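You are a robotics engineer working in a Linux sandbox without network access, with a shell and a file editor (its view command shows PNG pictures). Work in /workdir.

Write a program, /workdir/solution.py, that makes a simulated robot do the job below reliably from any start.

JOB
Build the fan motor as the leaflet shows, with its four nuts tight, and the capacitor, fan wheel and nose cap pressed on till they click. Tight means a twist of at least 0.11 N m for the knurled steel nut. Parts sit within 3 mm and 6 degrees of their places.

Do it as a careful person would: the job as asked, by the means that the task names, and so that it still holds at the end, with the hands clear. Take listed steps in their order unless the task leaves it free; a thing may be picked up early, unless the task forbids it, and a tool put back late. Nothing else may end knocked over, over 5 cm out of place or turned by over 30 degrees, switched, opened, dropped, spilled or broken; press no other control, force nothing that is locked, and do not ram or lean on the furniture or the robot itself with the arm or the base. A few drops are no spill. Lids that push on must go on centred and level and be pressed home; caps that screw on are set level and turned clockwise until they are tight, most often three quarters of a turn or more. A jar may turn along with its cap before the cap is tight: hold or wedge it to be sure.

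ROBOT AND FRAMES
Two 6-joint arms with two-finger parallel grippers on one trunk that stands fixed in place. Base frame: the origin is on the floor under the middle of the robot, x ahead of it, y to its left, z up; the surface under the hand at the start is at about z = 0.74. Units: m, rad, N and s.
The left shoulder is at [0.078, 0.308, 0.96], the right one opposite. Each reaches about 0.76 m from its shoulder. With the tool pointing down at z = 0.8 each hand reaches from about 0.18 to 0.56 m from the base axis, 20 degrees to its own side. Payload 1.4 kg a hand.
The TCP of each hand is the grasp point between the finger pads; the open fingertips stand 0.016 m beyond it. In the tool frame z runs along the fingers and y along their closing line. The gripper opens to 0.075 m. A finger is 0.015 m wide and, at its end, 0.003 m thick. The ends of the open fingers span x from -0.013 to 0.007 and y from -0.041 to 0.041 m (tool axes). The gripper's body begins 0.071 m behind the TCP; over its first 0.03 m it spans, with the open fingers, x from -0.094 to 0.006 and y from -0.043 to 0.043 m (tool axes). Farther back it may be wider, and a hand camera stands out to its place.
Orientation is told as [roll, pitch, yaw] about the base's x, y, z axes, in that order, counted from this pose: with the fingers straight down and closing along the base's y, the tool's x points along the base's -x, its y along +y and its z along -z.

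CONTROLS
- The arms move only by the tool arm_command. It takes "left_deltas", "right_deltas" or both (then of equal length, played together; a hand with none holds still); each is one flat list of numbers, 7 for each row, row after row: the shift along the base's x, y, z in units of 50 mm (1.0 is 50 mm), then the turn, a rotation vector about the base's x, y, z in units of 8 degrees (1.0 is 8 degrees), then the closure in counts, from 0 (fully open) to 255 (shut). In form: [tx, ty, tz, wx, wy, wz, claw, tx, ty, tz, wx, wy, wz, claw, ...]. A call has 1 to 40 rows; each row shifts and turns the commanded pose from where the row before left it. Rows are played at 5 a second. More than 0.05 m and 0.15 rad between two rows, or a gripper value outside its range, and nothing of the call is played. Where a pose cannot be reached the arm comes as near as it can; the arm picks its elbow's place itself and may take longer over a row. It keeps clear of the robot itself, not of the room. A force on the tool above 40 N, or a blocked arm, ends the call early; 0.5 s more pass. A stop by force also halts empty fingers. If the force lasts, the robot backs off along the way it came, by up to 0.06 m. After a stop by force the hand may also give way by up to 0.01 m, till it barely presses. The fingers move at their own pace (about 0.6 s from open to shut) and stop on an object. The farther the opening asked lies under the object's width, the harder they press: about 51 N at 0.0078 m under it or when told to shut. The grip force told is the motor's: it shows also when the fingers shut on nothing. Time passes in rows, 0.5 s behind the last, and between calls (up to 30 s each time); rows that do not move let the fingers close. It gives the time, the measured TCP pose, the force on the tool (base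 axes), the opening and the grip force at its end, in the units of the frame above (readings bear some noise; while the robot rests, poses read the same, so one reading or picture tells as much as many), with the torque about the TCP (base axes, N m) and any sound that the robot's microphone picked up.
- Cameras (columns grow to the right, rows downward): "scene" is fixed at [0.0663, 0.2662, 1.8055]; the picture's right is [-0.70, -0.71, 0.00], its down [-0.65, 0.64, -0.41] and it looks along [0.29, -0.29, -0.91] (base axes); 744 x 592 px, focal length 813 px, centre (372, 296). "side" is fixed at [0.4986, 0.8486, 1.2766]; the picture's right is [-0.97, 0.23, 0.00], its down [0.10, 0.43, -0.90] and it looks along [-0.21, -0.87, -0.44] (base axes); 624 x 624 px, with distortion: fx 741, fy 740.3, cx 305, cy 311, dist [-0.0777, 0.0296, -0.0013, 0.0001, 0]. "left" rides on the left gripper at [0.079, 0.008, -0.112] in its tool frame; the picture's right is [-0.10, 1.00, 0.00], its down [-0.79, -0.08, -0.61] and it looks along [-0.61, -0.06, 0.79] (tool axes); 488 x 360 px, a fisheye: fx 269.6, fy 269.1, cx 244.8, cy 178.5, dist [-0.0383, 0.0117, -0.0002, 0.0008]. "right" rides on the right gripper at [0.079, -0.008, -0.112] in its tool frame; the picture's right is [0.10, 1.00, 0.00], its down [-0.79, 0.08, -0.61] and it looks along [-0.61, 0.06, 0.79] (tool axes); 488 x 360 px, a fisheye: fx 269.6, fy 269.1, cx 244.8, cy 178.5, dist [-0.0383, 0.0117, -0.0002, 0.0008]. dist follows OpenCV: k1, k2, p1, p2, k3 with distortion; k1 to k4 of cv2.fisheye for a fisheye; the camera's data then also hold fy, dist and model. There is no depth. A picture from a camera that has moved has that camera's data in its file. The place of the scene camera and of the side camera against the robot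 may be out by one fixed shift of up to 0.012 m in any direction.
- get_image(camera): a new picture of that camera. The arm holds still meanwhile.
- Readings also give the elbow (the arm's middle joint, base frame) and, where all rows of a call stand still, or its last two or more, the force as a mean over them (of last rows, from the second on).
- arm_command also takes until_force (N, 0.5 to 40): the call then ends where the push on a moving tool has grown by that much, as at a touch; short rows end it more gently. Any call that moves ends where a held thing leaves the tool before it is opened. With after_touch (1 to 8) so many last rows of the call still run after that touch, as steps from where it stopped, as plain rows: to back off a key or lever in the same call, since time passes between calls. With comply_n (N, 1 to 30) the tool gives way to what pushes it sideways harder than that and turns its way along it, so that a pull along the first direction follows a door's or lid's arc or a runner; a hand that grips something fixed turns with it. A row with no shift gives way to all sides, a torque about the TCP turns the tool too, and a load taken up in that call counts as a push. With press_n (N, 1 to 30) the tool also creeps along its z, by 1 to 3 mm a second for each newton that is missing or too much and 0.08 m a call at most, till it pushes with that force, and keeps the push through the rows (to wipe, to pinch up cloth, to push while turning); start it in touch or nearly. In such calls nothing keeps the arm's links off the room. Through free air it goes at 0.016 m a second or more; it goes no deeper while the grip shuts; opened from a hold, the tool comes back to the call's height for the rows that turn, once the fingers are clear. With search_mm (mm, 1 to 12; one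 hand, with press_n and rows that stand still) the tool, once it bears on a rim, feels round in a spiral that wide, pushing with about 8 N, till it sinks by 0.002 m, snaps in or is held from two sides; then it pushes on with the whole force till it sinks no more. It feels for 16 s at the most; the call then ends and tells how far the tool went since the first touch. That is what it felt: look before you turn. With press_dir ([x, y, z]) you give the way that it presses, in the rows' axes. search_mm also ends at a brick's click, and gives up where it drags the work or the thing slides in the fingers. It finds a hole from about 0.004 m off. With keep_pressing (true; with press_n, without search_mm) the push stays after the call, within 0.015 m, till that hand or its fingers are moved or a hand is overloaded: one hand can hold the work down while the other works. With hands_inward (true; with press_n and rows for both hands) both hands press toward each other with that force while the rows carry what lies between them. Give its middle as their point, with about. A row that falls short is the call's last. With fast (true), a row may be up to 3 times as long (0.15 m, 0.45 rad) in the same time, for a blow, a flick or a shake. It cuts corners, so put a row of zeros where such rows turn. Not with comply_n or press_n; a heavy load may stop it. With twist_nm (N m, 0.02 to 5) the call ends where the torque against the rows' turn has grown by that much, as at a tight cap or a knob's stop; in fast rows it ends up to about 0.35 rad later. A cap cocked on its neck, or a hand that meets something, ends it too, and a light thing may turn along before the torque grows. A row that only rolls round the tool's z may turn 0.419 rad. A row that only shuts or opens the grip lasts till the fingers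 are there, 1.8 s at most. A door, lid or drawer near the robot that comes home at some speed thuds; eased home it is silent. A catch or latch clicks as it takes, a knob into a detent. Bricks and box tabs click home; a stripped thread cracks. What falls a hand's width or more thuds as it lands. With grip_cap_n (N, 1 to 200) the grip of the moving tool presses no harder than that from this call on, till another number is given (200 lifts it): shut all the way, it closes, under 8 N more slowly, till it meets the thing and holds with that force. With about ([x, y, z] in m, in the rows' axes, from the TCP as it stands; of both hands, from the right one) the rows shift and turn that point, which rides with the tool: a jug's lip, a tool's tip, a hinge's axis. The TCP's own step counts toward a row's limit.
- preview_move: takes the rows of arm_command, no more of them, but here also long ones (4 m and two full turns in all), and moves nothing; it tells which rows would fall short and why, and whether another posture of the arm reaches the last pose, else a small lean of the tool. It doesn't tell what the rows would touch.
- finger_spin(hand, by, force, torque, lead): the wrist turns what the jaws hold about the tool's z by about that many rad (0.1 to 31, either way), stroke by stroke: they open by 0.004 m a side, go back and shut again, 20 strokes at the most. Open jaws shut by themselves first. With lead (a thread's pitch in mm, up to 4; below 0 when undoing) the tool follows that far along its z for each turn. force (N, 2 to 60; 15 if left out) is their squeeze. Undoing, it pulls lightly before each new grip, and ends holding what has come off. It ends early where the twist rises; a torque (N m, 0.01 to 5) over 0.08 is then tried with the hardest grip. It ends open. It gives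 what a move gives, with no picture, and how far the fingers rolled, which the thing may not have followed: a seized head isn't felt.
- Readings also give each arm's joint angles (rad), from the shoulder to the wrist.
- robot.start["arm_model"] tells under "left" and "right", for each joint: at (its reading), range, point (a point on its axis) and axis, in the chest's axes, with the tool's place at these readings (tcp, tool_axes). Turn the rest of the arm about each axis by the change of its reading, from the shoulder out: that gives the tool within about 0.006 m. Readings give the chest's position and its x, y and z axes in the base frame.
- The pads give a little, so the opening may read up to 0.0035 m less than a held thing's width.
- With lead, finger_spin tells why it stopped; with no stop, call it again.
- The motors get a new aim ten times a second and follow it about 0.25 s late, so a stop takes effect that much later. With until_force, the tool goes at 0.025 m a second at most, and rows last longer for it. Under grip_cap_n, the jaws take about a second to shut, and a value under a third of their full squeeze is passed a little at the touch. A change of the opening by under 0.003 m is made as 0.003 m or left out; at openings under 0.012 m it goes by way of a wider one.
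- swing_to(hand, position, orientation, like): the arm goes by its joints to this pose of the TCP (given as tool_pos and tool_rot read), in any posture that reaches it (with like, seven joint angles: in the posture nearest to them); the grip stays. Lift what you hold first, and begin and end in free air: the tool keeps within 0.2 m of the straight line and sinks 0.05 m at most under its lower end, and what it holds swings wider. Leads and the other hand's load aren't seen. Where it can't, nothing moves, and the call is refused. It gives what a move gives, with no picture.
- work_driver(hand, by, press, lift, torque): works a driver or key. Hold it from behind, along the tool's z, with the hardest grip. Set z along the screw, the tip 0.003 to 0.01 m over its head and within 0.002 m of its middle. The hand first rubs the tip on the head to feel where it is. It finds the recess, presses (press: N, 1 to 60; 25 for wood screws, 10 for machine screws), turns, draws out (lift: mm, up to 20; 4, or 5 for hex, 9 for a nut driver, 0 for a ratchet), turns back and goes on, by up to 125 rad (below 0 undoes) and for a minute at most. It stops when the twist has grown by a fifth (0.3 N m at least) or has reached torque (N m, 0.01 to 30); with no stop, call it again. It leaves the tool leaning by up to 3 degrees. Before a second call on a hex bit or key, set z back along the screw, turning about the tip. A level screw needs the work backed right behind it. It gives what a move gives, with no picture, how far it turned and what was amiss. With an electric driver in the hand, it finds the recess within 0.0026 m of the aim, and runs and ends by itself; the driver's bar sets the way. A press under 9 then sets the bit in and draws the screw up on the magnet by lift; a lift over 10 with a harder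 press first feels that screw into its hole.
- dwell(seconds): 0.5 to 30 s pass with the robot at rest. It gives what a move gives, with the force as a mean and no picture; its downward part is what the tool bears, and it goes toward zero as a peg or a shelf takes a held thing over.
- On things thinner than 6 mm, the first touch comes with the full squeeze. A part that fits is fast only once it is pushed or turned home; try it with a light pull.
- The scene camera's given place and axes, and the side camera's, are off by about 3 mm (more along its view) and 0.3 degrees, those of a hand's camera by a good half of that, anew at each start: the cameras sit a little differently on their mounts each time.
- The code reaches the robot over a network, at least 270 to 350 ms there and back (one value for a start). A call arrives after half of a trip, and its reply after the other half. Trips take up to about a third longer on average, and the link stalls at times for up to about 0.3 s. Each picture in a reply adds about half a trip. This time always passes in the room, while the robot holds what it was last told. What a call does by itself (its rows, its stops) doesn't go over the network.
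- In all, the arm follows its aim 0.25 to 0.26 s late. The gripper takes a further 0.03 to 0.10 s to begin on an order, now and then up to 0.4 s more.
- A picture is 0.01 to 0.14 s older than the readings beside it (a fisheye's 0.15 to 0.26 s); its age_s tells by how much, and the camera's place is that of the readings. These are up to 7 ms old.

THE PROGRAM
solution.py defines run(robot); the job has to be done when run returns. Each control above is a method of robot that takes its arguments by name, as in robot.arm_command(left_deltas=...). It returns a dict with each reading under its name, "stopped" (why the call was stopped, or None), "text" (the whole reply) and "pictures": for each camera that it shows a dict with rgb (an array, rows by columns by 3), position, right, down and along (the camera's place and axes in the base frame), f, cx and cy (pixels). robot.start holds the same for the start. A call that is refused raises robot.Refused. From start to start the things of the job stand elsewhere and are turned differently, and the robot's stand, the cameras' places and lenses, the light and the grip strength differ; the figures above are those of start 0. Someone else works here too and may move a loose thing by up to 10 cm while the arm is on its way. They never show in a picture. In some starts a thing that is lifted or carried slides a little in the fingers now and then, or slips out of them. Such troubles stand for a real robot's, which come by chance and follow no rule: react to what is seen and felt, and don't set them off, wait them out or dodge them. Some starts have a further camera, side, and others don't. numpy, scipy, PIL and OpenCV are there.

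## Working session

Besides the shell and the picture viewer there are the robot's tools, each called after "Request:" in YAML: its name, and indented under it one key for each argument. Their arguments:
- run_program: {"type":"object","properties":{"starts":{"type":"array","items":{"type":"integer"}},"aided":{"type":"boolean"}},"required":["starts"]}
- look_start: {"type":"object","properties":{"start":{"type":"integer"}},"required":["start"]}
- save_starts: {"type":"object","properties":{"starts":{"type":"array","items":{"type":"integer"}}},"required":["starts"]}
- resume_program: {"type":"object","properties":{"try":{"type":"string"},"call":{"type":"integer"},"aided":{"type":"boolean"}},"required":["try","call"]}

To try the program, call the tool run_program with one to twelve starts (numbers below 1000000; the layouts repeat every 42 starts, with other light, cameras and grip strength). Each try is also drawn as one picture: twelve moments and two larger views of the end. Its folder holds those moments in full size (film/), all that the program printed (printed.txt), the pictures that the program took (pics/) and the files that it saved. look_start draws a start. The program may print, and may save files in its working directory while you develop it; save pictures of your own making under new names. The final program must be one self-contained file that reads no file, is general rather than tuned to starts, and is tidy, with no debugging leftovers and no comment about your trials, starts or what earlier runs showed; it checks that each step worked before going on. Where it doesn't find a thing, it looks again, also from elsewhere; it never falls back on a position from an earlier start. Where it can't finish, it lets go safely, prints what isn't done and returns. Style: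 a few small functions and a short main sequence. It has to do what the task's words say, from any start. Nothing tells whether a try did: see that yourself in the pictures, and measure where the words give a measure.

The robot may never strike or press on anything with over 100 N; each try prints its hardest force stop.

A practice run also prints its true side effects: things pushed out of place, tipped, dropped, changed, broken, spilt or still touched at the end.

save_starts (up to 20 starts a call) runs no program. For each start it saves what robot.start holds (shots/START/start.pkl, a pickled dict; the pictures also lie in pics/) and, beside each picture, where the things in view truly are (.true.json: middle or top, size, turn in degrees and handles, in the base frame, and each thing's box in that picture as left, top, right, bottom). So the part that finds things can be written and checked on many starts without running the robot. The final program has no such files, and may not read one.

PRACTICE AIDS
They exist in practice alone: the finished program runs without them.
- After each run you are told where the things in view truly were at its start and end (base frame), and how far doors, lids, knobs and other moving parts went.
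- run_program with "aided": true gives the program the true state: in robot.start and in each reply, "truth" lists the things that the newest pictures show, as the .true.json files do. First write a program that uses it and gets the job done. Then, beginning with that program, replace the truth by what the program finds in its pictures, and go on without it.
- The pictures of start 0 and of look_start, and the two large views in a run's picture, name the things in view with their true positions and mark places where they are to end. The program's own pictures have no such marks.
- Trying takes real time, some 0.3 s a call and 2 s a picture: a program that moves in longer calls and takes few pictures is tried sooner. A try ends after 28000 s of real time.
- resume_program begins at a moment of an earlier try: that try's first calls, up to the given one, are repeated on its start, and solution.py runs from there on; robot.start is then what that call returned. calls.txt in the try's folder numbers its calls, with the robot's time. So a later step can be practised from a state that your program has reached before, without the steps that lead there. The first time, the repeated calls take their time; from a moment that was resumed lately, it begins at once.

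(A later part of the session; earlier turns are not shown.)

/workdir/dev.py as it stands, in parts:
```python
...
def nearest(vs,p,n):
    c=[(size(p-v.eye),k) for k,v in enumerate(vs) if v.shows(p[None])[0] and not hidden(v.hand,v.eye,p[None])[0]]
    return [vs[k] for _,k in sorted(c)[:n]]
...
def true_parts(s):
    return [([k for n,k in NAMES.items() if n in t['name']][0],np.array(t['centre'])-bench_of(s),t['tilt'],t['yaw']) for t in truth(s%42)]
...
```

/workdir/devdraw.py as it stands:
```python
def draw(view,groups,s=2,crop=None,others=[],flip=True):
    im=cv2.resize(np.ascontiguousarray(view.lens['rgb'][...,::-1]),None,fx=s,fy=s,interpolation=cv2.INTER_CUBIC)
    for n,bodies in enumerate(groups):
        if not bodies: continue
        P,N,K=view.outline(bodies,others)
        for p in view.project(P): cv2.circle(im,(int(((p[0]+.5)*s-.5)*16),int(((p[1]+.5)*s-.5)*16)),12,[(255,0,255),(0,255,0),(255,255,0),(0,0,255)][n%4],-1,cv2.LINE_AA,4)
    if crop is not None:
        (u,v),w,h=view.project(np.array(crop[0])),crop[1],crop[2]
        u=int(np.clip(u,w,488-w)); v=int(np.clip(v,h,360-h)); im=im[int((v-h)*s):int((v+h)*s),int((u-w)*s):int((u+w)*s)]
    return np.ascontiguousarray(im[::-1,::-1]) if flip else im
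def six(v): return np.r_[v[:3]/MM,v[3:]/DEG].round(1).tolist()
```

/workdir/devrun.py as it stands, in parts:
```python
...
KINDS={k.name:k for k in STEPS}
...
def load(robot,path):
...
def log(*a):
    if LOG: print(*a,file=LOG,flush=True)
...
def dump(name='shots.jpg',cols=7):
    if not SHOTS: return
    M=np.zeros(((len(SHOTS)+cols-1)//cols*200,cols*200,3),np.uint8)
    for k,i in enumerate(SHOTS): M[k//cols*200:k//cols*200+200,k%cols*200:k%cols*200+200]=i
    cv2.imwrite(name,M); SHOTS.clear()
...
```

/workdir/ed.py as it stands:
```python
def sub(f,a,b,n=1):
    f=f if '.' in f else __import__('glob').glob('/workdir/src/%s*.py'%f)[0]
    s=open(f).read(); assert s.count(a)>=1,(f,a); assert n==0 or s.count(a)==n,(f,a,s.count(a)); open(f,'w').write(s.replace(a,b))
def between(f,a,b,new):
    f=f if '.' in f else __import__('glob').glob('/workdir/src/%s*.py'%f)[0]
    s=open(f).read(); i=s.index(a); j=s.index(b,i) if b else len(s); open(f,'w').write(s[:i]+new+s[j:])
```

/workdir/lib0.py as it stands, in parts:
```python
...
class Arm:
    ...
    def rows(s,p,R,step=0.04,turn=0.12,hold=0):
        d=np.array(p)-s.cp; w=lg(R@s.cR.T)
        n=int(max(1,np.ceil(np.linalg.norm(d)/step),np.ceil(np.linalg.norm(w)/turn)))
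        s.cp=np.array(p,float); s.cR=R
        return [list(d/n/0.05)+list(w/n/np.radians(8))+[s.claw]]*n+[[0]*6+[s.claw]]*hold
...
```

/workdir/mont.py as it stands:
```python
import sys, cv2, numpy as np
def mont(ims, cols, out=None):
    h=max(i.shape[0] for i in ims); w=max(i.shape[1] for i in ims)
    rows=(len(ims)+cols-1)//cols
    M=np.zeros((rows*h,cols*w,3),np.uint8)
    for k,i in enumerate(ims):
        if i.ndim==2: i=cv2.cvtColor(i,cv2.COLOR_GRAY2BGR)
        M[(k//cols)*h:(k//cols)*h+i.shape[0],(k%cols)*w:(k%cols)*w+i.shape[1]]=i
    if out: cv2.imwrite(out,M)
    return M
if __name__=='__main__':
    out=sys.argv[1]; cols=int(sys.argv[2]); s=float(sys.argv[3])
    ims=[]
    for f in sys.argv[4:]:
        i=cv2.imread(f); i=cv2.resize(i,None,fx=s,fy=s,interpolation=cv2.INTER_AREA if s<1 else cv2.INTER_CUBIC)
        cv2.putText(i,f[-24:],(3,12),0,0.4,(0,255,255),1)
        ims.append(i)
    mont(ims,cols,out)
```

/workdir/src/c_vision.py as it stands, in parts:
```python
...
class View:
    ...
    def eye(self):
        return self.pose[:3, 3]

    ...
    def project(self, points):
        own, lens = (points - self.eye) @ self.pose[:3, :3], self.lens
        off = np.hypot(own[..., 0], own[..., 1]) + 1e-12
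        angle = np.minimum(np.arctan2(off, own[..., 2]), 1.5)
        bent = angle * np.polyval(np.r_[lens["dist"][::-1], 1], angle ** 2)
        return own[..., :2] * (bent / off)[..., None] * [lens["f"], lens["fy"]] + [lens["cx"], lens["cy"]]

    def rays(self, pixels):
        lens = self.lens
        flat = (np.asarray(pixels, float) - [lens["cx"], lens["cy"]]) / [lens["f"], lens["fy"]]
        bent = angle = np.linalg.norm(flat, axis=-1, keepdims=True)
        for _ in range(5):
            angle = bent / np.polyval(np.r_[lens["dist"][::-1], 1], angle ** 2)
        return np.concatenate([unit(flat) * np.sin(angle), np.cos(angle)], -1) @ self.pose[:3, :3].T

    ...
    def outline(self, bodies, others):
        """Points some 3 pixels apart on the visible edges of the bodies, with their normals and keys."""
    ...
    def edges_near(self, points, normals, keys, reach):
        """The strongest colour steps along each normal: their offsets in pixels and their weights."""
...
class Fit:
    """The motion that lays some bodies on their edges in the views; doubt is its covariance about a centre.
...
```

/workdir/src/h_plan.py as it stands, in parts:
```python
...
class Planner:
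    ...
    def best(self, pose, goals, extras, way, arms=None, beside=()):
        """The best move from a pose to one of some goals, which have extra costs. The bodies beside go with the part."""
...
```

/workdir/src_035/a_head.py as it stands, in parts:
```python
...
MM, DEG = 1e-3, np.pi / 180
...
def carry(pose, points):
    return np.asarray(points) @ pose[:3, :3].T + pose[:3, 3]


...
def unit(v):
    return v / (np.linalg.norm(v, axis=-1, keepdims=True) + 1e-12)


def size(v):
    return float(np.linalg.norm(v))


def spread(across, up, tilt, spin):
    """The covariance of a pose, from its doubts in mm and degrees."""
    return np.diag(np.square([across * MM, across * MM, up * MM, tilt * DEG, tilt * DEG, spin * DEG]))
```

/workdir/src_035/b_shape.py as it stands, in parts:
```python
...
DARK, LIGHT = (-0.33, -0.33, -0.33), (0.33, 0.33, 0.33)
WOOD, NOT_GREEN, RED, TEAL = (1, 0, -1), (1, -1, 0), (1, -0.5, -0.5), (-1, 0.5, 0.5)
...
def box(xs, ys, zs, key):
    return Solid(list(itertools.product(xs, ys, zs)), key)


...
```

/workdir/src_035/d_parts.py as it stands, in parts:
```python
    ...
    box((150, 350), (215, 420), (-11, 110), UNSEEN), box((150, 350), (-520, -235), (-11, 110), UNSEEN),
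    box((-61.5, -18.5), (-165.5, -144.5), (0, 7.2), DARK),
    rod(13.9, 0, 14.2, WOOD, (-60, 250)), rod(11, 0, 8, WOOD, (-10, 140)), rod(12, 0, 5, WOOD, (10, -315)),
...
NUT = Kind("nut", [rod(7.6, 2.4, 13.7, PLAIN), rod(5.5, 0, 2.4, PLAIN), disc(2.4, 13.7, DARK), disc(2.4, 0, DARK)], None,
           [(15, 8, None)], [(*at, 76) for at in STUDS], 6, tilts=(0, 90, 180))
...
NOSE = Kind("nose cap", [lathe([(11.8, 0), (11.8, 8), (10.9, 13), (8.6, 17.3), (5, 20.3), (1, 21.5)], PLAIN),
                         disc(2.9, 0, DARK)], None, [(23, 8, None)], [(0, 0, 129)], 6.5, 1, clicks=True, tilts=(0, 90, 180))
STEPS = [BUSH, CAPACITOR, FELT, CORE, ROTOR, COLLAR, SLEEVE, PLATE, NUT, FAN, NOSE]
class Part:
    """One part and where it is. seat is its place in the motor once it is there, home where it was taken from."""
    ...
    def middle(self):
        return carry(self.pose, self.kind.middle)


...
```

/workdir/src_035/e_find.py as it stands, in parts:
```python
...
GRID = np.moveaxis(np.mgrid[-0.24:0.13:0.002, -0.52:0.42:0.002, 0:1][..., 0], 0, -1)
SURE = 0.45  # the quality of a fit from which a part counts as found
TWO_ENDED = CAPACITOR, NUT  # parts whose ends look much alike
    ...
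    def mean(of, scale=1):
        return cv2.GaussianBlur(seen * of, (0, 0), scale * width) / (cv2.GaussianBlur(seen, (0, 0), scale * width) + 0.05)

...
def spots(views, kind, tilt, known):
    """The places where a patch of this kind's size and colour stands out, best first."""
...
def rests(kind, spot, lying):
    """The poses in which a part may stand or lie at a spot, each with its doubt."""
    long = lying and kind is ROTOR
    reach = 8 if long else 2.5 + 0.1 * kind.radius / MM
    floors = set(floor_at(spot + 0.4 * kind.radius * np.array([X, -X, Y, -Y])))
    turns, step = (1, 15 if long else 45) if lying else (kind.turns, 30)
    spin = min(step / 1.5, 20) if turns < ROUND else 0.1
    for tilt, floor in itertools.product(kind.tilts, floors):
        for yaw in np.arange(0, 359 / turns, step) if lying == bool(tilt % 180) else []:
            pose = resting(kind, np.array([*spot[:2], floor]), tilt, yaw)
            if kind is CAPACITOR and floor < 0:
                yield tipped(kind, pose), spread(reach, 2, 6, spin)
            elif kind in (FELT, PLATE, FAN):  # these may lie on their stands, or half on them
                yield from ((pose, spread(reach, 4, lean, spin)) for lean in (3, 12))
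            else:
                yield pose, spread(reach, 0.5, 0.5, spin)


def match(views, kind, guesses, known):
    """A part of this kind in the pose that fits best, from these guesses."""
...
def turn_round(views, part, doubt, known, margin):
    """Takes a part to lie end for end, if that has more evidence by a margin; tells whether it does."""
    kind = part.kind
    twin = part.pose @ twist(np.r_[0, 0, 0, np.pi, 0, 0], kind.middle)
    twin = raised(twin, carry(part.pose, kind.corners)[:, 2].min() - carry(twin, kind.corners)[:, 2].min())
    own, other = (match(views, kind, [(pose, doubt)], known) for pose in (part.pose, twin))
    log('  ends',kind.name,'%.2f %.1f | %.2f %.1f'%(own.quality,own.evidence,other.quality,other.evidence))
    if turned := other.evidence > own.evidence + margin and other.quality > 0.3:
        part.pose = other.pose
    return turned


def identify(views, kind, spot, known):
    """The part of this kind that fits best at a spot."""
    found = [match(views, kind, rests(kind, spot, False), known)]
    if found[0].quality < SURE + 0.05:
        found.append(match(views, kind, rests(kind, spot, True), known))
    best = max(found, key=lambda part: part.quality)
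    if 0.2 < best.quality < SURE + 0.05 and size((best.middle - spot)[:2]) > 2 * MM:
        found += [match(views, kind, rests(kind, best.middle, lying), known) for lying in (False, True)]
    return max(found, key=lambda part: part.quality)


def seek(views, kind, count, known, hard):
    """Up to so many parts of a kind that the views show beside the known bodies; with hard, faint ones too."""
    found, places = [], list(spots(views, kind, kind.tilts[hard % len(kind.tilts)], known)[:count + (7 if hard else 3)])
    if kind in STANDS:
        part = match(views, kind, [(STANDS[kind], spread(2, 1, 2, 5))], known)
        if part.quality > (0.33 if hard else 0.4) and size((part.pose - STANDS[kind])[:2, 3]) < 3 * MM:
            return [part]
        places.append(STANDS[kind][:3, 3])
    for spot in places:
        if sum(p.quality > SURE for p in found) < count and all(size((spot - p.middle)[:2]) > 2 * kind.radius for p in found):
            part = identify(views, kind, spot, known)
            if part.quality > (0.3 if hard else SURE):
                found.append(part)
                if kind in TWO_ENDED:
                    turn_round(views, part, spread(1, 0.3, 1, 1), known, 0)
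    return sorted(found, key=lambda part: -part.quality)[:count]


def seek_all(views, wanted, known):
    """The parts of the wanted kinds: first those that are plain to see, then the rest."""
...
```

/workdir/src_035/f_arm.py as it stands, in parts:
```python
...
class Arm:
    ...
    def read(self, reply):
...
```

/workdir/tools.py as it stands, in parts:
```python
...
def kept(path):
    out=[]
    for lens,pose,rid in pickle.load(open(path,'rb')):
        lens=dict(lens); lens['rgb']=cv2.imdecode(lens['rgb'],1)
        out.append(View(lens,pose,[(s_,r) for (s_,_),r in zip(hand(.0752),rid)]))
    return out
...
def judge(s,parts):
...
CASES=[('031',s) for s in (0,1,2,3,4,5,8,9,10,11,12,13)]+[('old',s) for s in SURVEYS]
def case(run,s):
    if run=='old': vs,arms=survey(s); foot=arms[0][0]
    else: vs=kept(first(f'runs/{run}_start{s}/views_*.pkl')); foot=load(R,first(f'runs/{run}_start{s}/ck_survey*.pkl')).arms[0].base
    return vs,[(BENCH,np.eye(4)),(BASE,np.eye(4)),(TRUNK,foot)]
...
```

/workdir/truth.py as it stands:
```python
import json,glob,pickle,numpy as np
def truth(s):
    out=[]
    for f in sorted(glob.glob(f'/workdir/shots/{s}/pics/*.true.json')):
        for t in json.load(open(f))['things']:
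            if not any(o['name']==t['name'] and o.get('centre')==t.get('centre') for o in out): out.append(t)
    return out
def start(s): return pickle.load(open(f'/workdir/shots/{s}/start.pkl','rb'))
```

View /workdir/v/a.jpg

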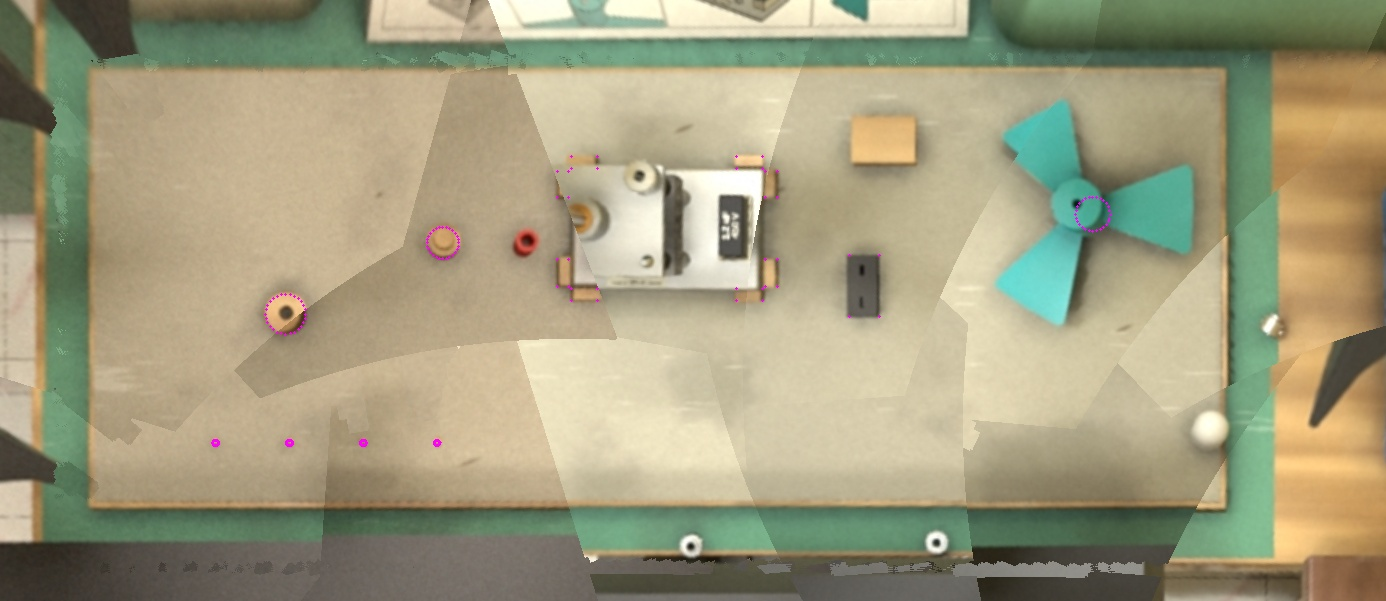

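```bash
cd /workdir && python3 - <<'E'
from dev import *
vs=kept('runs/035_start156/views_796.pkl')
for xs,ys,h in [((44,76),(-192,-148),10),((44,76),(-192,-148),8),((43.5,76.5),(-192.5,-147.5),9),((44,76),(-191,-149),10)]:
    f=Fit(nearest(vs,np.array([.06,-.17,.01]),4),[([box(xs,ys,(0,h),WOOD)],np.eye(4))],spread(1,1,.1,1),np.array([.06,-.17,.005])); print(xs,ys,'%.2f'%f.quality,six(f.step))
E
cat t17.py; cat t50.py
```

```text
(44, 76) (-192, -148) 0.62 [0.2, 0.6, -0.4, -0.0, 0.0, -0.1]
(44, 76) (-192, -148) 0.76 [0.1, 0.7, 0.9, -0.0, 0.0, -0.1]
(43.5, 76.5) (-192.5, -147.5) 0.52 [0.5, 0.8, -0.5, 0.0, 0.0, 0.1]
(44, 76) (-191, -149) 0.58 [-0.2, 0.6, 0.4, -0.0, 0.0, -0.1]
exec(open('dev.py').read())
for run,s in (CASES[int(sys.argv[1])::2] if len(sys.argv)==2 else [c for c in CASES if str(c[1]) in sys.argv[2:]]):
    vs,known=case(run,s); t=time.time(); P=seek_all(vs,[k for k in STEPS for _ in k.seats],known)
    pickle.dump([(p.kind.name,p.pose) for p in P],open(f'v/found{s}.pkl','wb'))
    print(s,judge(s,P),'| t',round(time.time()-t),flush=True)
exec(open('dev.py').read())
log=print
def go(run,s,n,kind):
    vs=kept(f'runs/{run}_start{s}/views_{n}.pkl'); f=glob.glob(f'runs/{run}_start{s}/ck_*[a-z]{n}.pkl') or [first(f'runs/{run}_start{s}/ck_survey*.pkl')]
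    cell=load(R,f[0]); cell.parts=[p for p in cell.parts if p.kind is not kind]
    t=time.time(); P=seek_all(vs,[kind],cell.room(cell.arms[0]))
    print(s,n,[(pose_txt(p),'%.2f'%p.quality,'roll %.2f low %.1f'%(p.pose[2,0],carry(p.pose,kind.corners)[:,2].min()*1000)) for p in P],'%.0fs'%(time.time()-t),flush=True)
if sys.argv[1]=='0':
  for n in (102,129,155,165,190,205,222): go('033',258,n,FELT)
  go('033',226,199,ROTOR); go('033',144,28,ROTOR)
else:
  for s in (144,226,258):
    for f in sorted(glob.glob(f'runs/033_start{s}/views_*.pkl'),key=lambda x:int(re.findall(r'(\d+)\.pkl',x)[0]))[:1 if s==226 else 2]: go('033',s,int(re.findall(r'(\d+)\.pkl',f)[0]),CAPACITOR)
  for s in (48,58,60,70,78):
    vs,known=case('old',s); P=seek_all(vs,[CAPACITOR],known); print(s,[(pose_txt(p),'%.2f'%p.quality) for p in P],[(t[1]*1000).round().tolist()+[t[2]] for t in true_parts(s) if t[0] is CAPACITOR],flush=True)
```

```bash
cd /workdir && python3 - <<'E'
from ed import *
sub('d_parts',"    box((-61.5, -18.5), (-165.5, -144.5), (0, 7.2), DARK),","    box((-61.5, -18.5), (-165.5, -144.5), (0, 7.2), DARK), box((44, 76), (-191.5, -147.5), (0, 9), WOOD),")
sub('d_parts',"[(23, 8, None)], [(0, 0, 129)], 6.5, 1, clicks=True, tilts=(0, 90, 180))","[(23, 8, None)], [(0, 0, 129)], 6.5, 1, clicks=True, tilts=(0, 125, 160))")
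sub('e_find',"SURE = 0.45  # the quality of a fit from which a part counts as found","SURE, LIKELY = 0.52, 0.38  # the qualities of a fit from which a part counts as found, and as worth a closer look")
sub('e_find',"""            else:
                yield pose, spread(reach, 0.5, 0.5, spin)""","""            else:
                yield pose, spread(reach, 0.5, 12 if tilt % 90 else 0.5, spin)""")
sub('e_find',"other.quality > 0.3:","other.quality > LIKELY:")
sub('e_find',"(0.33 if hard else 0.4)","(LIKELY if hard else 0.45)")
sub('e_find',"(0.3 if hard else SURE)","(LIKELY if hard else SURE)")
sub('e_find',"0.2 < best.quality","0.25 < best.quality")
E
cat >> tools.py <<'E'
CASES+=[('035',s) for s in (156,175,186,204,226,292,337,403,451,630)]
E
cat > t17.py <<'E'
exec(open('dev.py').read())
for run,s in (CASES[::-1][int(sys.argv[1])::2] if len(sys.argv)==2 else [c for c in CASES if str(c[1]) in sys.argv[2:]]):
    vs,known=case(run,s); t=time.time(); P=seek_all(vs,[k for k in STEPS for _ in k.seats],known); t=time.time()-t
    pickle.dump([(p.kind.name,p.pose) for p in P],open(f'v/found{s}.pkl','wb'))
    L=LIKELY; LIKELY=.2; ph=[p for k in (NUT,NOSE) for p in seek(vs,k,1,known+[p.body for p in P],True)]; LIKELY=L
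    print(s,judge(s,P),[int(np.arccos(np.clip(p.pose[2,2],-1,1))/DEG) for p in P if p.kind is NOSE],'| ph',' '.join('%d%s'%(p.quality*100,(p.middle[:2]*1000).astype(int).tolist()) for p in ph),'t',round(t),flush=True)
E
(OMP_NUM_THREADS=1 python3 t17.py 0 > t17a.txt 2>&1 &  OMP_NUM_THREADS=1 python3 t17.py 1 > t17b.txt 2>&1 &) ; sleep 420; cat t17a.txt t17b.txt
```

```text
630 bush: 73 capa: 72 ring: 71 core: 73 roto: 70 coll: 73 slee: 74 74 66 65 plat: 63 nut: 66(1mm,179/0) 65 60(1mm,179/0) 59(0mm,179/0) whee: 67 cap: 53 [0] | ph 43[-187, -401] 37[-184, 77] t 23
403 bush: 65 capa: 56 ring: 70 core: 73 roto: 65 coll: 71 slee: 69 60 56 54 plat: 56 nut: 59 56 53 44(12mm,89/90) whee: 71 cap: 48 [0] | ph 44[-73, -423] 37[-200, -344] t 74
292 bush: 72 capa: 59 ring: 72 core: 74 roto: 62 coll: 76 slee: 71 61 61 60 plat: 58 nut: 64 58 56 52(1mm,179/0) whee: 58 cap: 54 [0] | ph 39[-186, 389] 34[-184, 379] t 35
204 bush: 72 capa: 51(6mm,87/119) ring: 71 core: 73 roto: 64 coll: 75 slee: 68 64 59 57 plat: 53 nut: 55(2mm,179/0) 51 47(3mm,0/0) 44(36mm,90/180) whee: 57 cap: 50 [0] | ph 42[-194, -434] 37[-206, -84] t 90
175 bush: 61 capa: 62 ring: 68 core: 72 roto: 64 coll: 75 slee: 71 70 64 62 plat: 57 nut: 64 62 62 38(197mm,89/0) whee: 55 cap: 56(0mm,138/0) [138] | ph 36[-186, -400] 34[-21, 267] t 37
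451 bush: 56 capa: 71 ring: 63 core: 69 roto: 65 coll: 64 slee: 60 59 55 50 plat: 54 nut: 61 57 46(3mm,89/90) 40 whee: 57 cap: 44 [0] | ph 37[-202, 31] 35[-43, 211] t 91
337 bush: 59 capa: 58 ring: 71 core: 75 roto: 63 coll: 63 slee: 64 59 55 47(4mm,89/0) plat: 59 nut: 65 63 62 57 whee: 56 cap: 56 [0] | ph 41[-171, -121] 43[-106, 45] t 35
226 bush: 71 capa: 67 ring: 70 core: 74 roto: 71 coll: 78 slee: 74 72 72 65 plat: 55 nut: 70 67 62 57 whee: 59 cap: 53 [0] | ph 43[-187, 389] 38[-133, 0] t 21
```

```bash
cd /workdir && sleep 100; pkill -f t17.py; cat t17a.txt t17b.txt | grep -vE "^(630|403|292|204|175|451|337|226)"; cat > t56.py <<'E'
exec(open('dev.py').read())
out=[]
for run,s in [c for c in CASES if str(c[1]) in sys.argv[2:]]:
    vs,known=case(run,s); P=[Part(KINDS[n],p) for n,p in pickle.load(open(f'v/found{s}.pkl','rb'))]
    nose=[p for p in P if p.kind is NOSE]
    known=known+[p.body for p in P if p.kind not in (NUT,NOSE)]; T=[(p,t) for k,p,t,y in true_parts(s) if k is NUT]
    for p,t in T:
        gs=[(pose,d) for ly in (False,True) for pose,d in rests(NUT,p,ly)]
        for pose,d in gs:
            m=match(vs,NUT,[(pose,d)],known+[q.body for q in nose]); out.append((run,s,'nut',True,t,p,m.pose,m.quality,m.evidence))
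    for q in nose: m=match(vs,NOSE,[(q.pose,spread(1,1,1,1))],known); out.append((run,s,'nose cap',True,0,q.middle,m.pose,m.quality,m.evidence))
    for kind in NUT,NOSE:
        for spot in [x for x in spots(vs,kind,kind.tilts[1],known) if min(size((x-p)[:2]) for p in [p for p,t in T]+[q.middle for q in nose])>.025][:4]:
            m=identify(vs,kind,spot,known); out.append((run,s,kind.name,False,0,spot,m.pose,m.quality,m.evidence))
    pickle.dump(out,open('v/b56_%s.pkl'%sys.argv[1],'wb')); print(s,flush=True)
E
(OMP_NUM_THREADS=1 python3 t56.py a 156 175 204 403 630 > o1.txt 2>&1 &  OMP_NUM_THREADS=1 python3 t56.py b 451 186 292 57 61 > o2.txt 2>&1; wait); cat o1.txt o2.txt | tr '\n' ' '
```

```text
83 bush: 66 capa: 65 ring: 70 core: 78 roto: 69 coll: 71 slee: 68 68 64 62 plat: 64 nut: 67 63 61 58 whee: 71 cap: 58 [0] | ph 34[-189, -396] 35[-163, -32] t 20
73 bush: 68 capa: 67 ring: 66 core: 65 roto: 62 coll: 71 slee: 69 59 59 54 plat: 56 nut: 68 66 50 42(101mm,89/90) whee: 56 cap: 53 [0] | ph 42[-201, 42] 39[-201, 37] t 42
186 bush: 68 capa: 75 ring: 65 core: 65 roto: 50 coll: 66 slee: 68 64 63 60 plat: 59 nut: 63 58 56 42 whee: 53(439mm,0/0) cap: 53 [0] | ph 43[-187, -401] 32[-186, -402] t 163
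156 bush: 63 capa: 49 ring: 70 core: 73 roto: 63 coll: 66 slee: 64 62 59 54 plat: 57 nut: 58 50(1mm,0/180) 43(3mm,90/90) 41(71mm,90/0) whee: 62 cap: 51 [0] | ph 36[-228, -432] 41[-171, 191] t 58
156 175 204 403 630 57 61 186 292 451 
```

```bash
cd /workdir && cat > t57.py <<'E'
exec(open('dev.py').read())
D=[x for f in glob.glob('v/b56_*.pkl') for x in pickle.load(open(f,'rb'))]
def support(vs,kind,pose,known):
    m=carry(pose,kind.middle); rows=[]
    for v in nearest(vs,m,4):
        P,N,K=v.outline([(kind.solids,pose)],known)
        if len(P)<4: continue
        o,w=v.edges_near(P,N,K,3); mt=np.minimum((w*np.exp(-.5*(o/.6)**2)).sum(1),1)
        out=v.rays(v.project(P)+N)-v.rays(v.project(P)); rel=v.project(P)-v.project(m)
        d=v.rays(v.project(m)+unit(rel))-v.rays(v.project(m))
        rows.append(np.c_[mt,np.arctan2(d[:,1],d[:,0])])
    return np.vstack(rows)
def metrics(r):
    q=r[:,0].mean(); a=np.arange(8)*np.pi/4
    W=np.maximum(np.cos(r[:,1][:,None]-a),0)**4
    b=((W*r[:,:1]).sum(0)+.3)/(W.sum(0)+1)
    return q,b.min(),np.sort(b)[:4].mean(),np.exp(np.log(b).mean())
for run,s in sorted({x[:2] for x in D}):
    vs,known=case(run,s); P=[Part(KINDS[n],p) for n,p in pickle.load(open(f'v/found{s}.pkl','rb'))]; known=known+[p.body for p in P if p.kind not in (NUT,NOSE)]
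    X_=[x for x in D if x[1]==s]; txt=[]
    for key in sorted({tuple(x[5]) for x in X_ if x[3] and x[2]=='nut'}):
        c=[x for x in X_ if x[3] and tuple(x[5])==key]; by=lambda t:max([x for x in c if abs(np.arccos(np.clip(x[6][2,2],-1,1))/DEG-t)<30],key=lambda x:x[7])
        t=c[0][4]; b=by(t)
        print(s,'true',t,' '.join('%d/%d'%(by(k)[7]*100,by(k)[8]) for k in (0,90,180)),'  m',' '.join('%d'%(100*m) for m in metrics(support(vs,NUT,b[6],known))),'err %.1f'%(size(carry(b[6],Z*.00685)-key)*1000))
    for x in X_:
        if x[6] is not None and (x[2]!='nut' and x[3] or not x[3] and x[7]>.33): txt.append(('NOSE ' if x[3] else 'ph ')+' '.join('%d'%(100*m) for m in metrics(support(vs,KINDS[x[2]],x[6],known))))
    print('     ',' | '.join(txt))
E
python3 t57.py
```

```text
156 true 180 49/18 42/13 38/15   m 44 28 34 43 err 1.0
156 true 180 42/6 49/10 35/5   m 57 30 35 44 err 0.6
156 true 0 57/28 43/19 42/24   m 67 46 58 63 err 1.6
156 true 90 39/21 38/21 37/29   m 42 26 35 41 err 1.2
      NOSE 66 40 49 61 | ph 38 23 29 34 | ph 47 12 26 37 | ph 41 7 21 32 | ph 40 9 21 30 | ph 37 21 24 32Traceback (most recent call last):
  File "/workdir/t57.py", line 23, in <module>
    t=c[0][4]; b=by(t)
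                 ~~^^^
  File "/workdir/t57.py", line 22, in <lambda>
    c=[x for x in X_ if x[3] and tuple(x[5])==key]; by=lambda t:max([x for x in c if abs(np.arccos(np.clip(x[6][2,2],-1,1))/DEG-t)<30],key=lambda x:x[7])
                                                                                                           ~~~~^^^^^
TypeError: 'NoneType' object is not subscriptable
```

```bash
cd /workdir && sed -i 's/^D=\[x for f in glob.glob(.v\/b56_\*.pkl.) for x in pickle.load(open(f,.rb.))\]/D=[x for f in glob.glob("v\/b56_*.pkl") for x in pickle.load(open(f,"rb")) if x[6] is not None]/' t57.py && python3 t57.py
```

```text
156 true 180 49/18 42/13 38/15   m 44 28 34 43 err 1.0
156 true 180 42/6 49/10 35/5   m 57 30 35 44 err 0.6
156 true 0 57/28 43/19 42/24   m 67 46 58 63 err 1.6
156 true 90 39/21 38/21 37/29   m 42 26 35 41 err 1.2
      NOSE 66 40 49 61 | ph 38 23 29 34 | ph 47 12 26 37 | ph 41 7 21 32 | ph 40 9 21 30 | ph 37 21 24 32Traceback (most recent call last):
  File "/workdir/t57.py", line 24, in <module>
    print(s,'true',t,' '.join('%d/%d'%(by(k)[7]*100,by(k)[8]) for k in (0,90,180)),'  m',' '.join('%d'%(100*m) for m in metrics(support(vs,NUT,b[6],known))),'err %.1f'%(size(carry(b[6],Z*.00685)-key)*1000))
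                     ~~~~~~~~^^^^^^^^^^^^^^^^^^^^^^^^^^^^^^^^^^^^^^^^^^^^^^^^^^^^^
  File "/workdir/t57.py", line 24, in <genexpr>
    print(s,'true',t,' '.join('%d/%d'%(by(k)[7]*100,by(k)[8]) for k in (0,90,180)),'  m',' '.join('%d'%(100*m) for m in metrics(support(vs,NUT,b[6],known))),'err %.1f'%(size(carry(b[6],Z*.00685)-key)*1000))
                                       ~~^^^
  File "/workdir/t57.py", line 22, in <lambda>
    c=[x for x in X_ if x[3] and tuple(x[5])==key]; by=lambda t:max([x for x in c if abs(np.arccos(np.clip(x[6][2,2],-1,1))/DEG-t)<30],key=lambda x:x[7])
                                                                ~~~^^^^^^^^^^^^^^^^^^^^^^^^^^^^^^^^^^^^^^^^^^^^^^^^^^^^^^^^^^^^^^^^^^^^^^^^^^^^^^^^^^^^^^
ValueError: max() iterable argument is empty
```

```bash
cd /workdir && sed -i 's/by=lambda t:max(\[x for x in c if abs(np.arccos(np.clip(x\[6\]\[2,2\],-1,1))\/DEG-t)<30\],key=lambda x:x\[7\])/by=lambda t:max([x for x in c if abs(np.arccos(np.clip(x[6][2,2],-1,1))\/DEG-t)<30] or c[:1],key=lambda x:x[7])/' t57.py && python3 t57.py 2>&1 | tail -52
```

```text
156 true 180 49/18 42/13 38/15   m 44 28 34 43 err 1.0
156 true 180 42/6 49/10 35/5   m 57 30 35 44 err 0.6
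156 true 0 57/28 43/19 42/24   m 67 46 58 63 err 1.6
156 true 90 39/21 38/21 37/29   m 42 26 35 41 err 1.2
      NOSE 66 40 49 61 | ph 38 23 29 34 | ph 47 12 26 37 | ph 41 7 21 32 | ph 40 9 21 30 | ph 37 21 24 32
175 true 180 28/4 26/3 28/4   m 39 23 27 32 err 3.5
175 true 0 64/46 43/28 44/38   m 72 51 64 68 err 1.2
175 true 0 61/45 46/30 42/36   m 68 45 55 64 err 0.6
175 true 0 63/44 45/27 45/37   m 70 52 61 67 err 1.6
      NOSE 62 53 56 61 | ph 41 25 30 38 | ph 44 9 25 37
186 true 0 63/28 40/14 39/19   m 76 57 65 71 err 1.7
186 true 90 34/10 42/16 32/12   m 49 24 36 46 err 0.7
186 true 0 57/42 41/28 43/40   m 63 37 50 60 err 0.6
186 true 0 56/40 42/25 42/36   m 62 41 51 59 err 0.6
      NOSE 59 30 45 56 | ph 37 19 28 36 | ph 44 15 27 37 | ph 31 11 16 23
204 true 180 48/32 46/33 51/43   m 55 42 48 54 err 0.4
204 true 180 41/19 39/18 39/20   m 39 30 32 38 err 1.5
204 true 0 41/23 38/22 37/25   m 45 35 41 44 err 2.2
204 true 0 54/34 48/30 50/41   m 61 51 55 60 err 0.5
      NOSE 61 34 45 53 | ph 52 10 31 38 | ph 45 10 15 29 | ph 40 25 28 36 | ph 30 6 15 22 | ph 44 21 25 33 | ph 45 9 19 32
292 true 0 57/33 45/24 41/27   m 65 34 50 60 err 0.4
292 true 0 64/48 40/27 47/44   m 71 56 61 68 err 0.3
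292 true 0 58/27 42/17 45/26   m 68 53 60 64 err 1.8
292 true 0 52/35 44/27 44/41   m 58 38 49 55 err 1.8
      NOSE 61 26 46 57 | ph 50 10 27 38 | ph 35 11 18 29
403 true 0 60/32 41/18 37/20   m 68 55 62 65 err 1.5
403 true 0 56/36 38/19 40/30   m 63 49 55 60 err 2.0
403 true 0 54/34 37/20 41/33   m 60 47 50 57 err 0.8
403 true 90 32/14 34/19 29/14   m 38 25 29 39 err 3.7
      NOSE 55 31 42 53 | ph 45 18 29 39
451 true 90 28/9 46/25 31/14   m 52 42 46 52 err 1.5
451 true 90 28/10 40/24 31/16   m 44 33 40 46 err 2.4
451 true 0 61/41 39/24 44/34   m 68 58 64 66 err 1.1
451 true 0 57/41 41/26 38/32   m 62 50 54 61 err 0.7
      NOSE 53 23 36 47 | ph 43 16 22 33 | ph 33 25 28 32
630 true 0 60/39 44/25 48/40   m 67 55 57 63 err 0.6
630 true 0 66/48 48/31 50/46   m 73 64 67 71 err 0.8
630 true 0 59/40 48/32 49/45   m 66 56 61 64 err 1.1
630 true 0 65/51 45/30 48/45   m 72 55 63 69 err 0.5
      NOSE 63 44 51 60 | ph 44 7 11 22 | ph 49 17 26 37 | ph 37 19 27 35
57 true 90 33/11 58/31 36/17   m 64 43 50 61 err 1.6
57 true 0 67/37 45/22 48/33   m 79 65 69 75 err 1.7
57 true 0 66/48 47/33 48/43   m 73 48 62 69 err 0.3
57 true 0 67/49 45/28 47/42   m 74 65 68 71 err 0.6
      NOSE 58 38 43 55 | ph 50 12 25 37
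61 true 90 37/19 51/32 37/22   m 56 49 52 54 err 1.6
61 true 0 61/46 40/26 44/39   m 67 41 56 63 err 0.2
61 true 0 68/43 49/30 46/34   m 77 68 70 73 err 1.6
61 true 0 55/41 46/33 42/39   m 60 39 51 57 err 0.8
      NOSE 56 39 45 55 | ph 52 7 22 33 | ph 45 9 26 33 | ph 34 22 28 34 | ph 45 13 22 33
```

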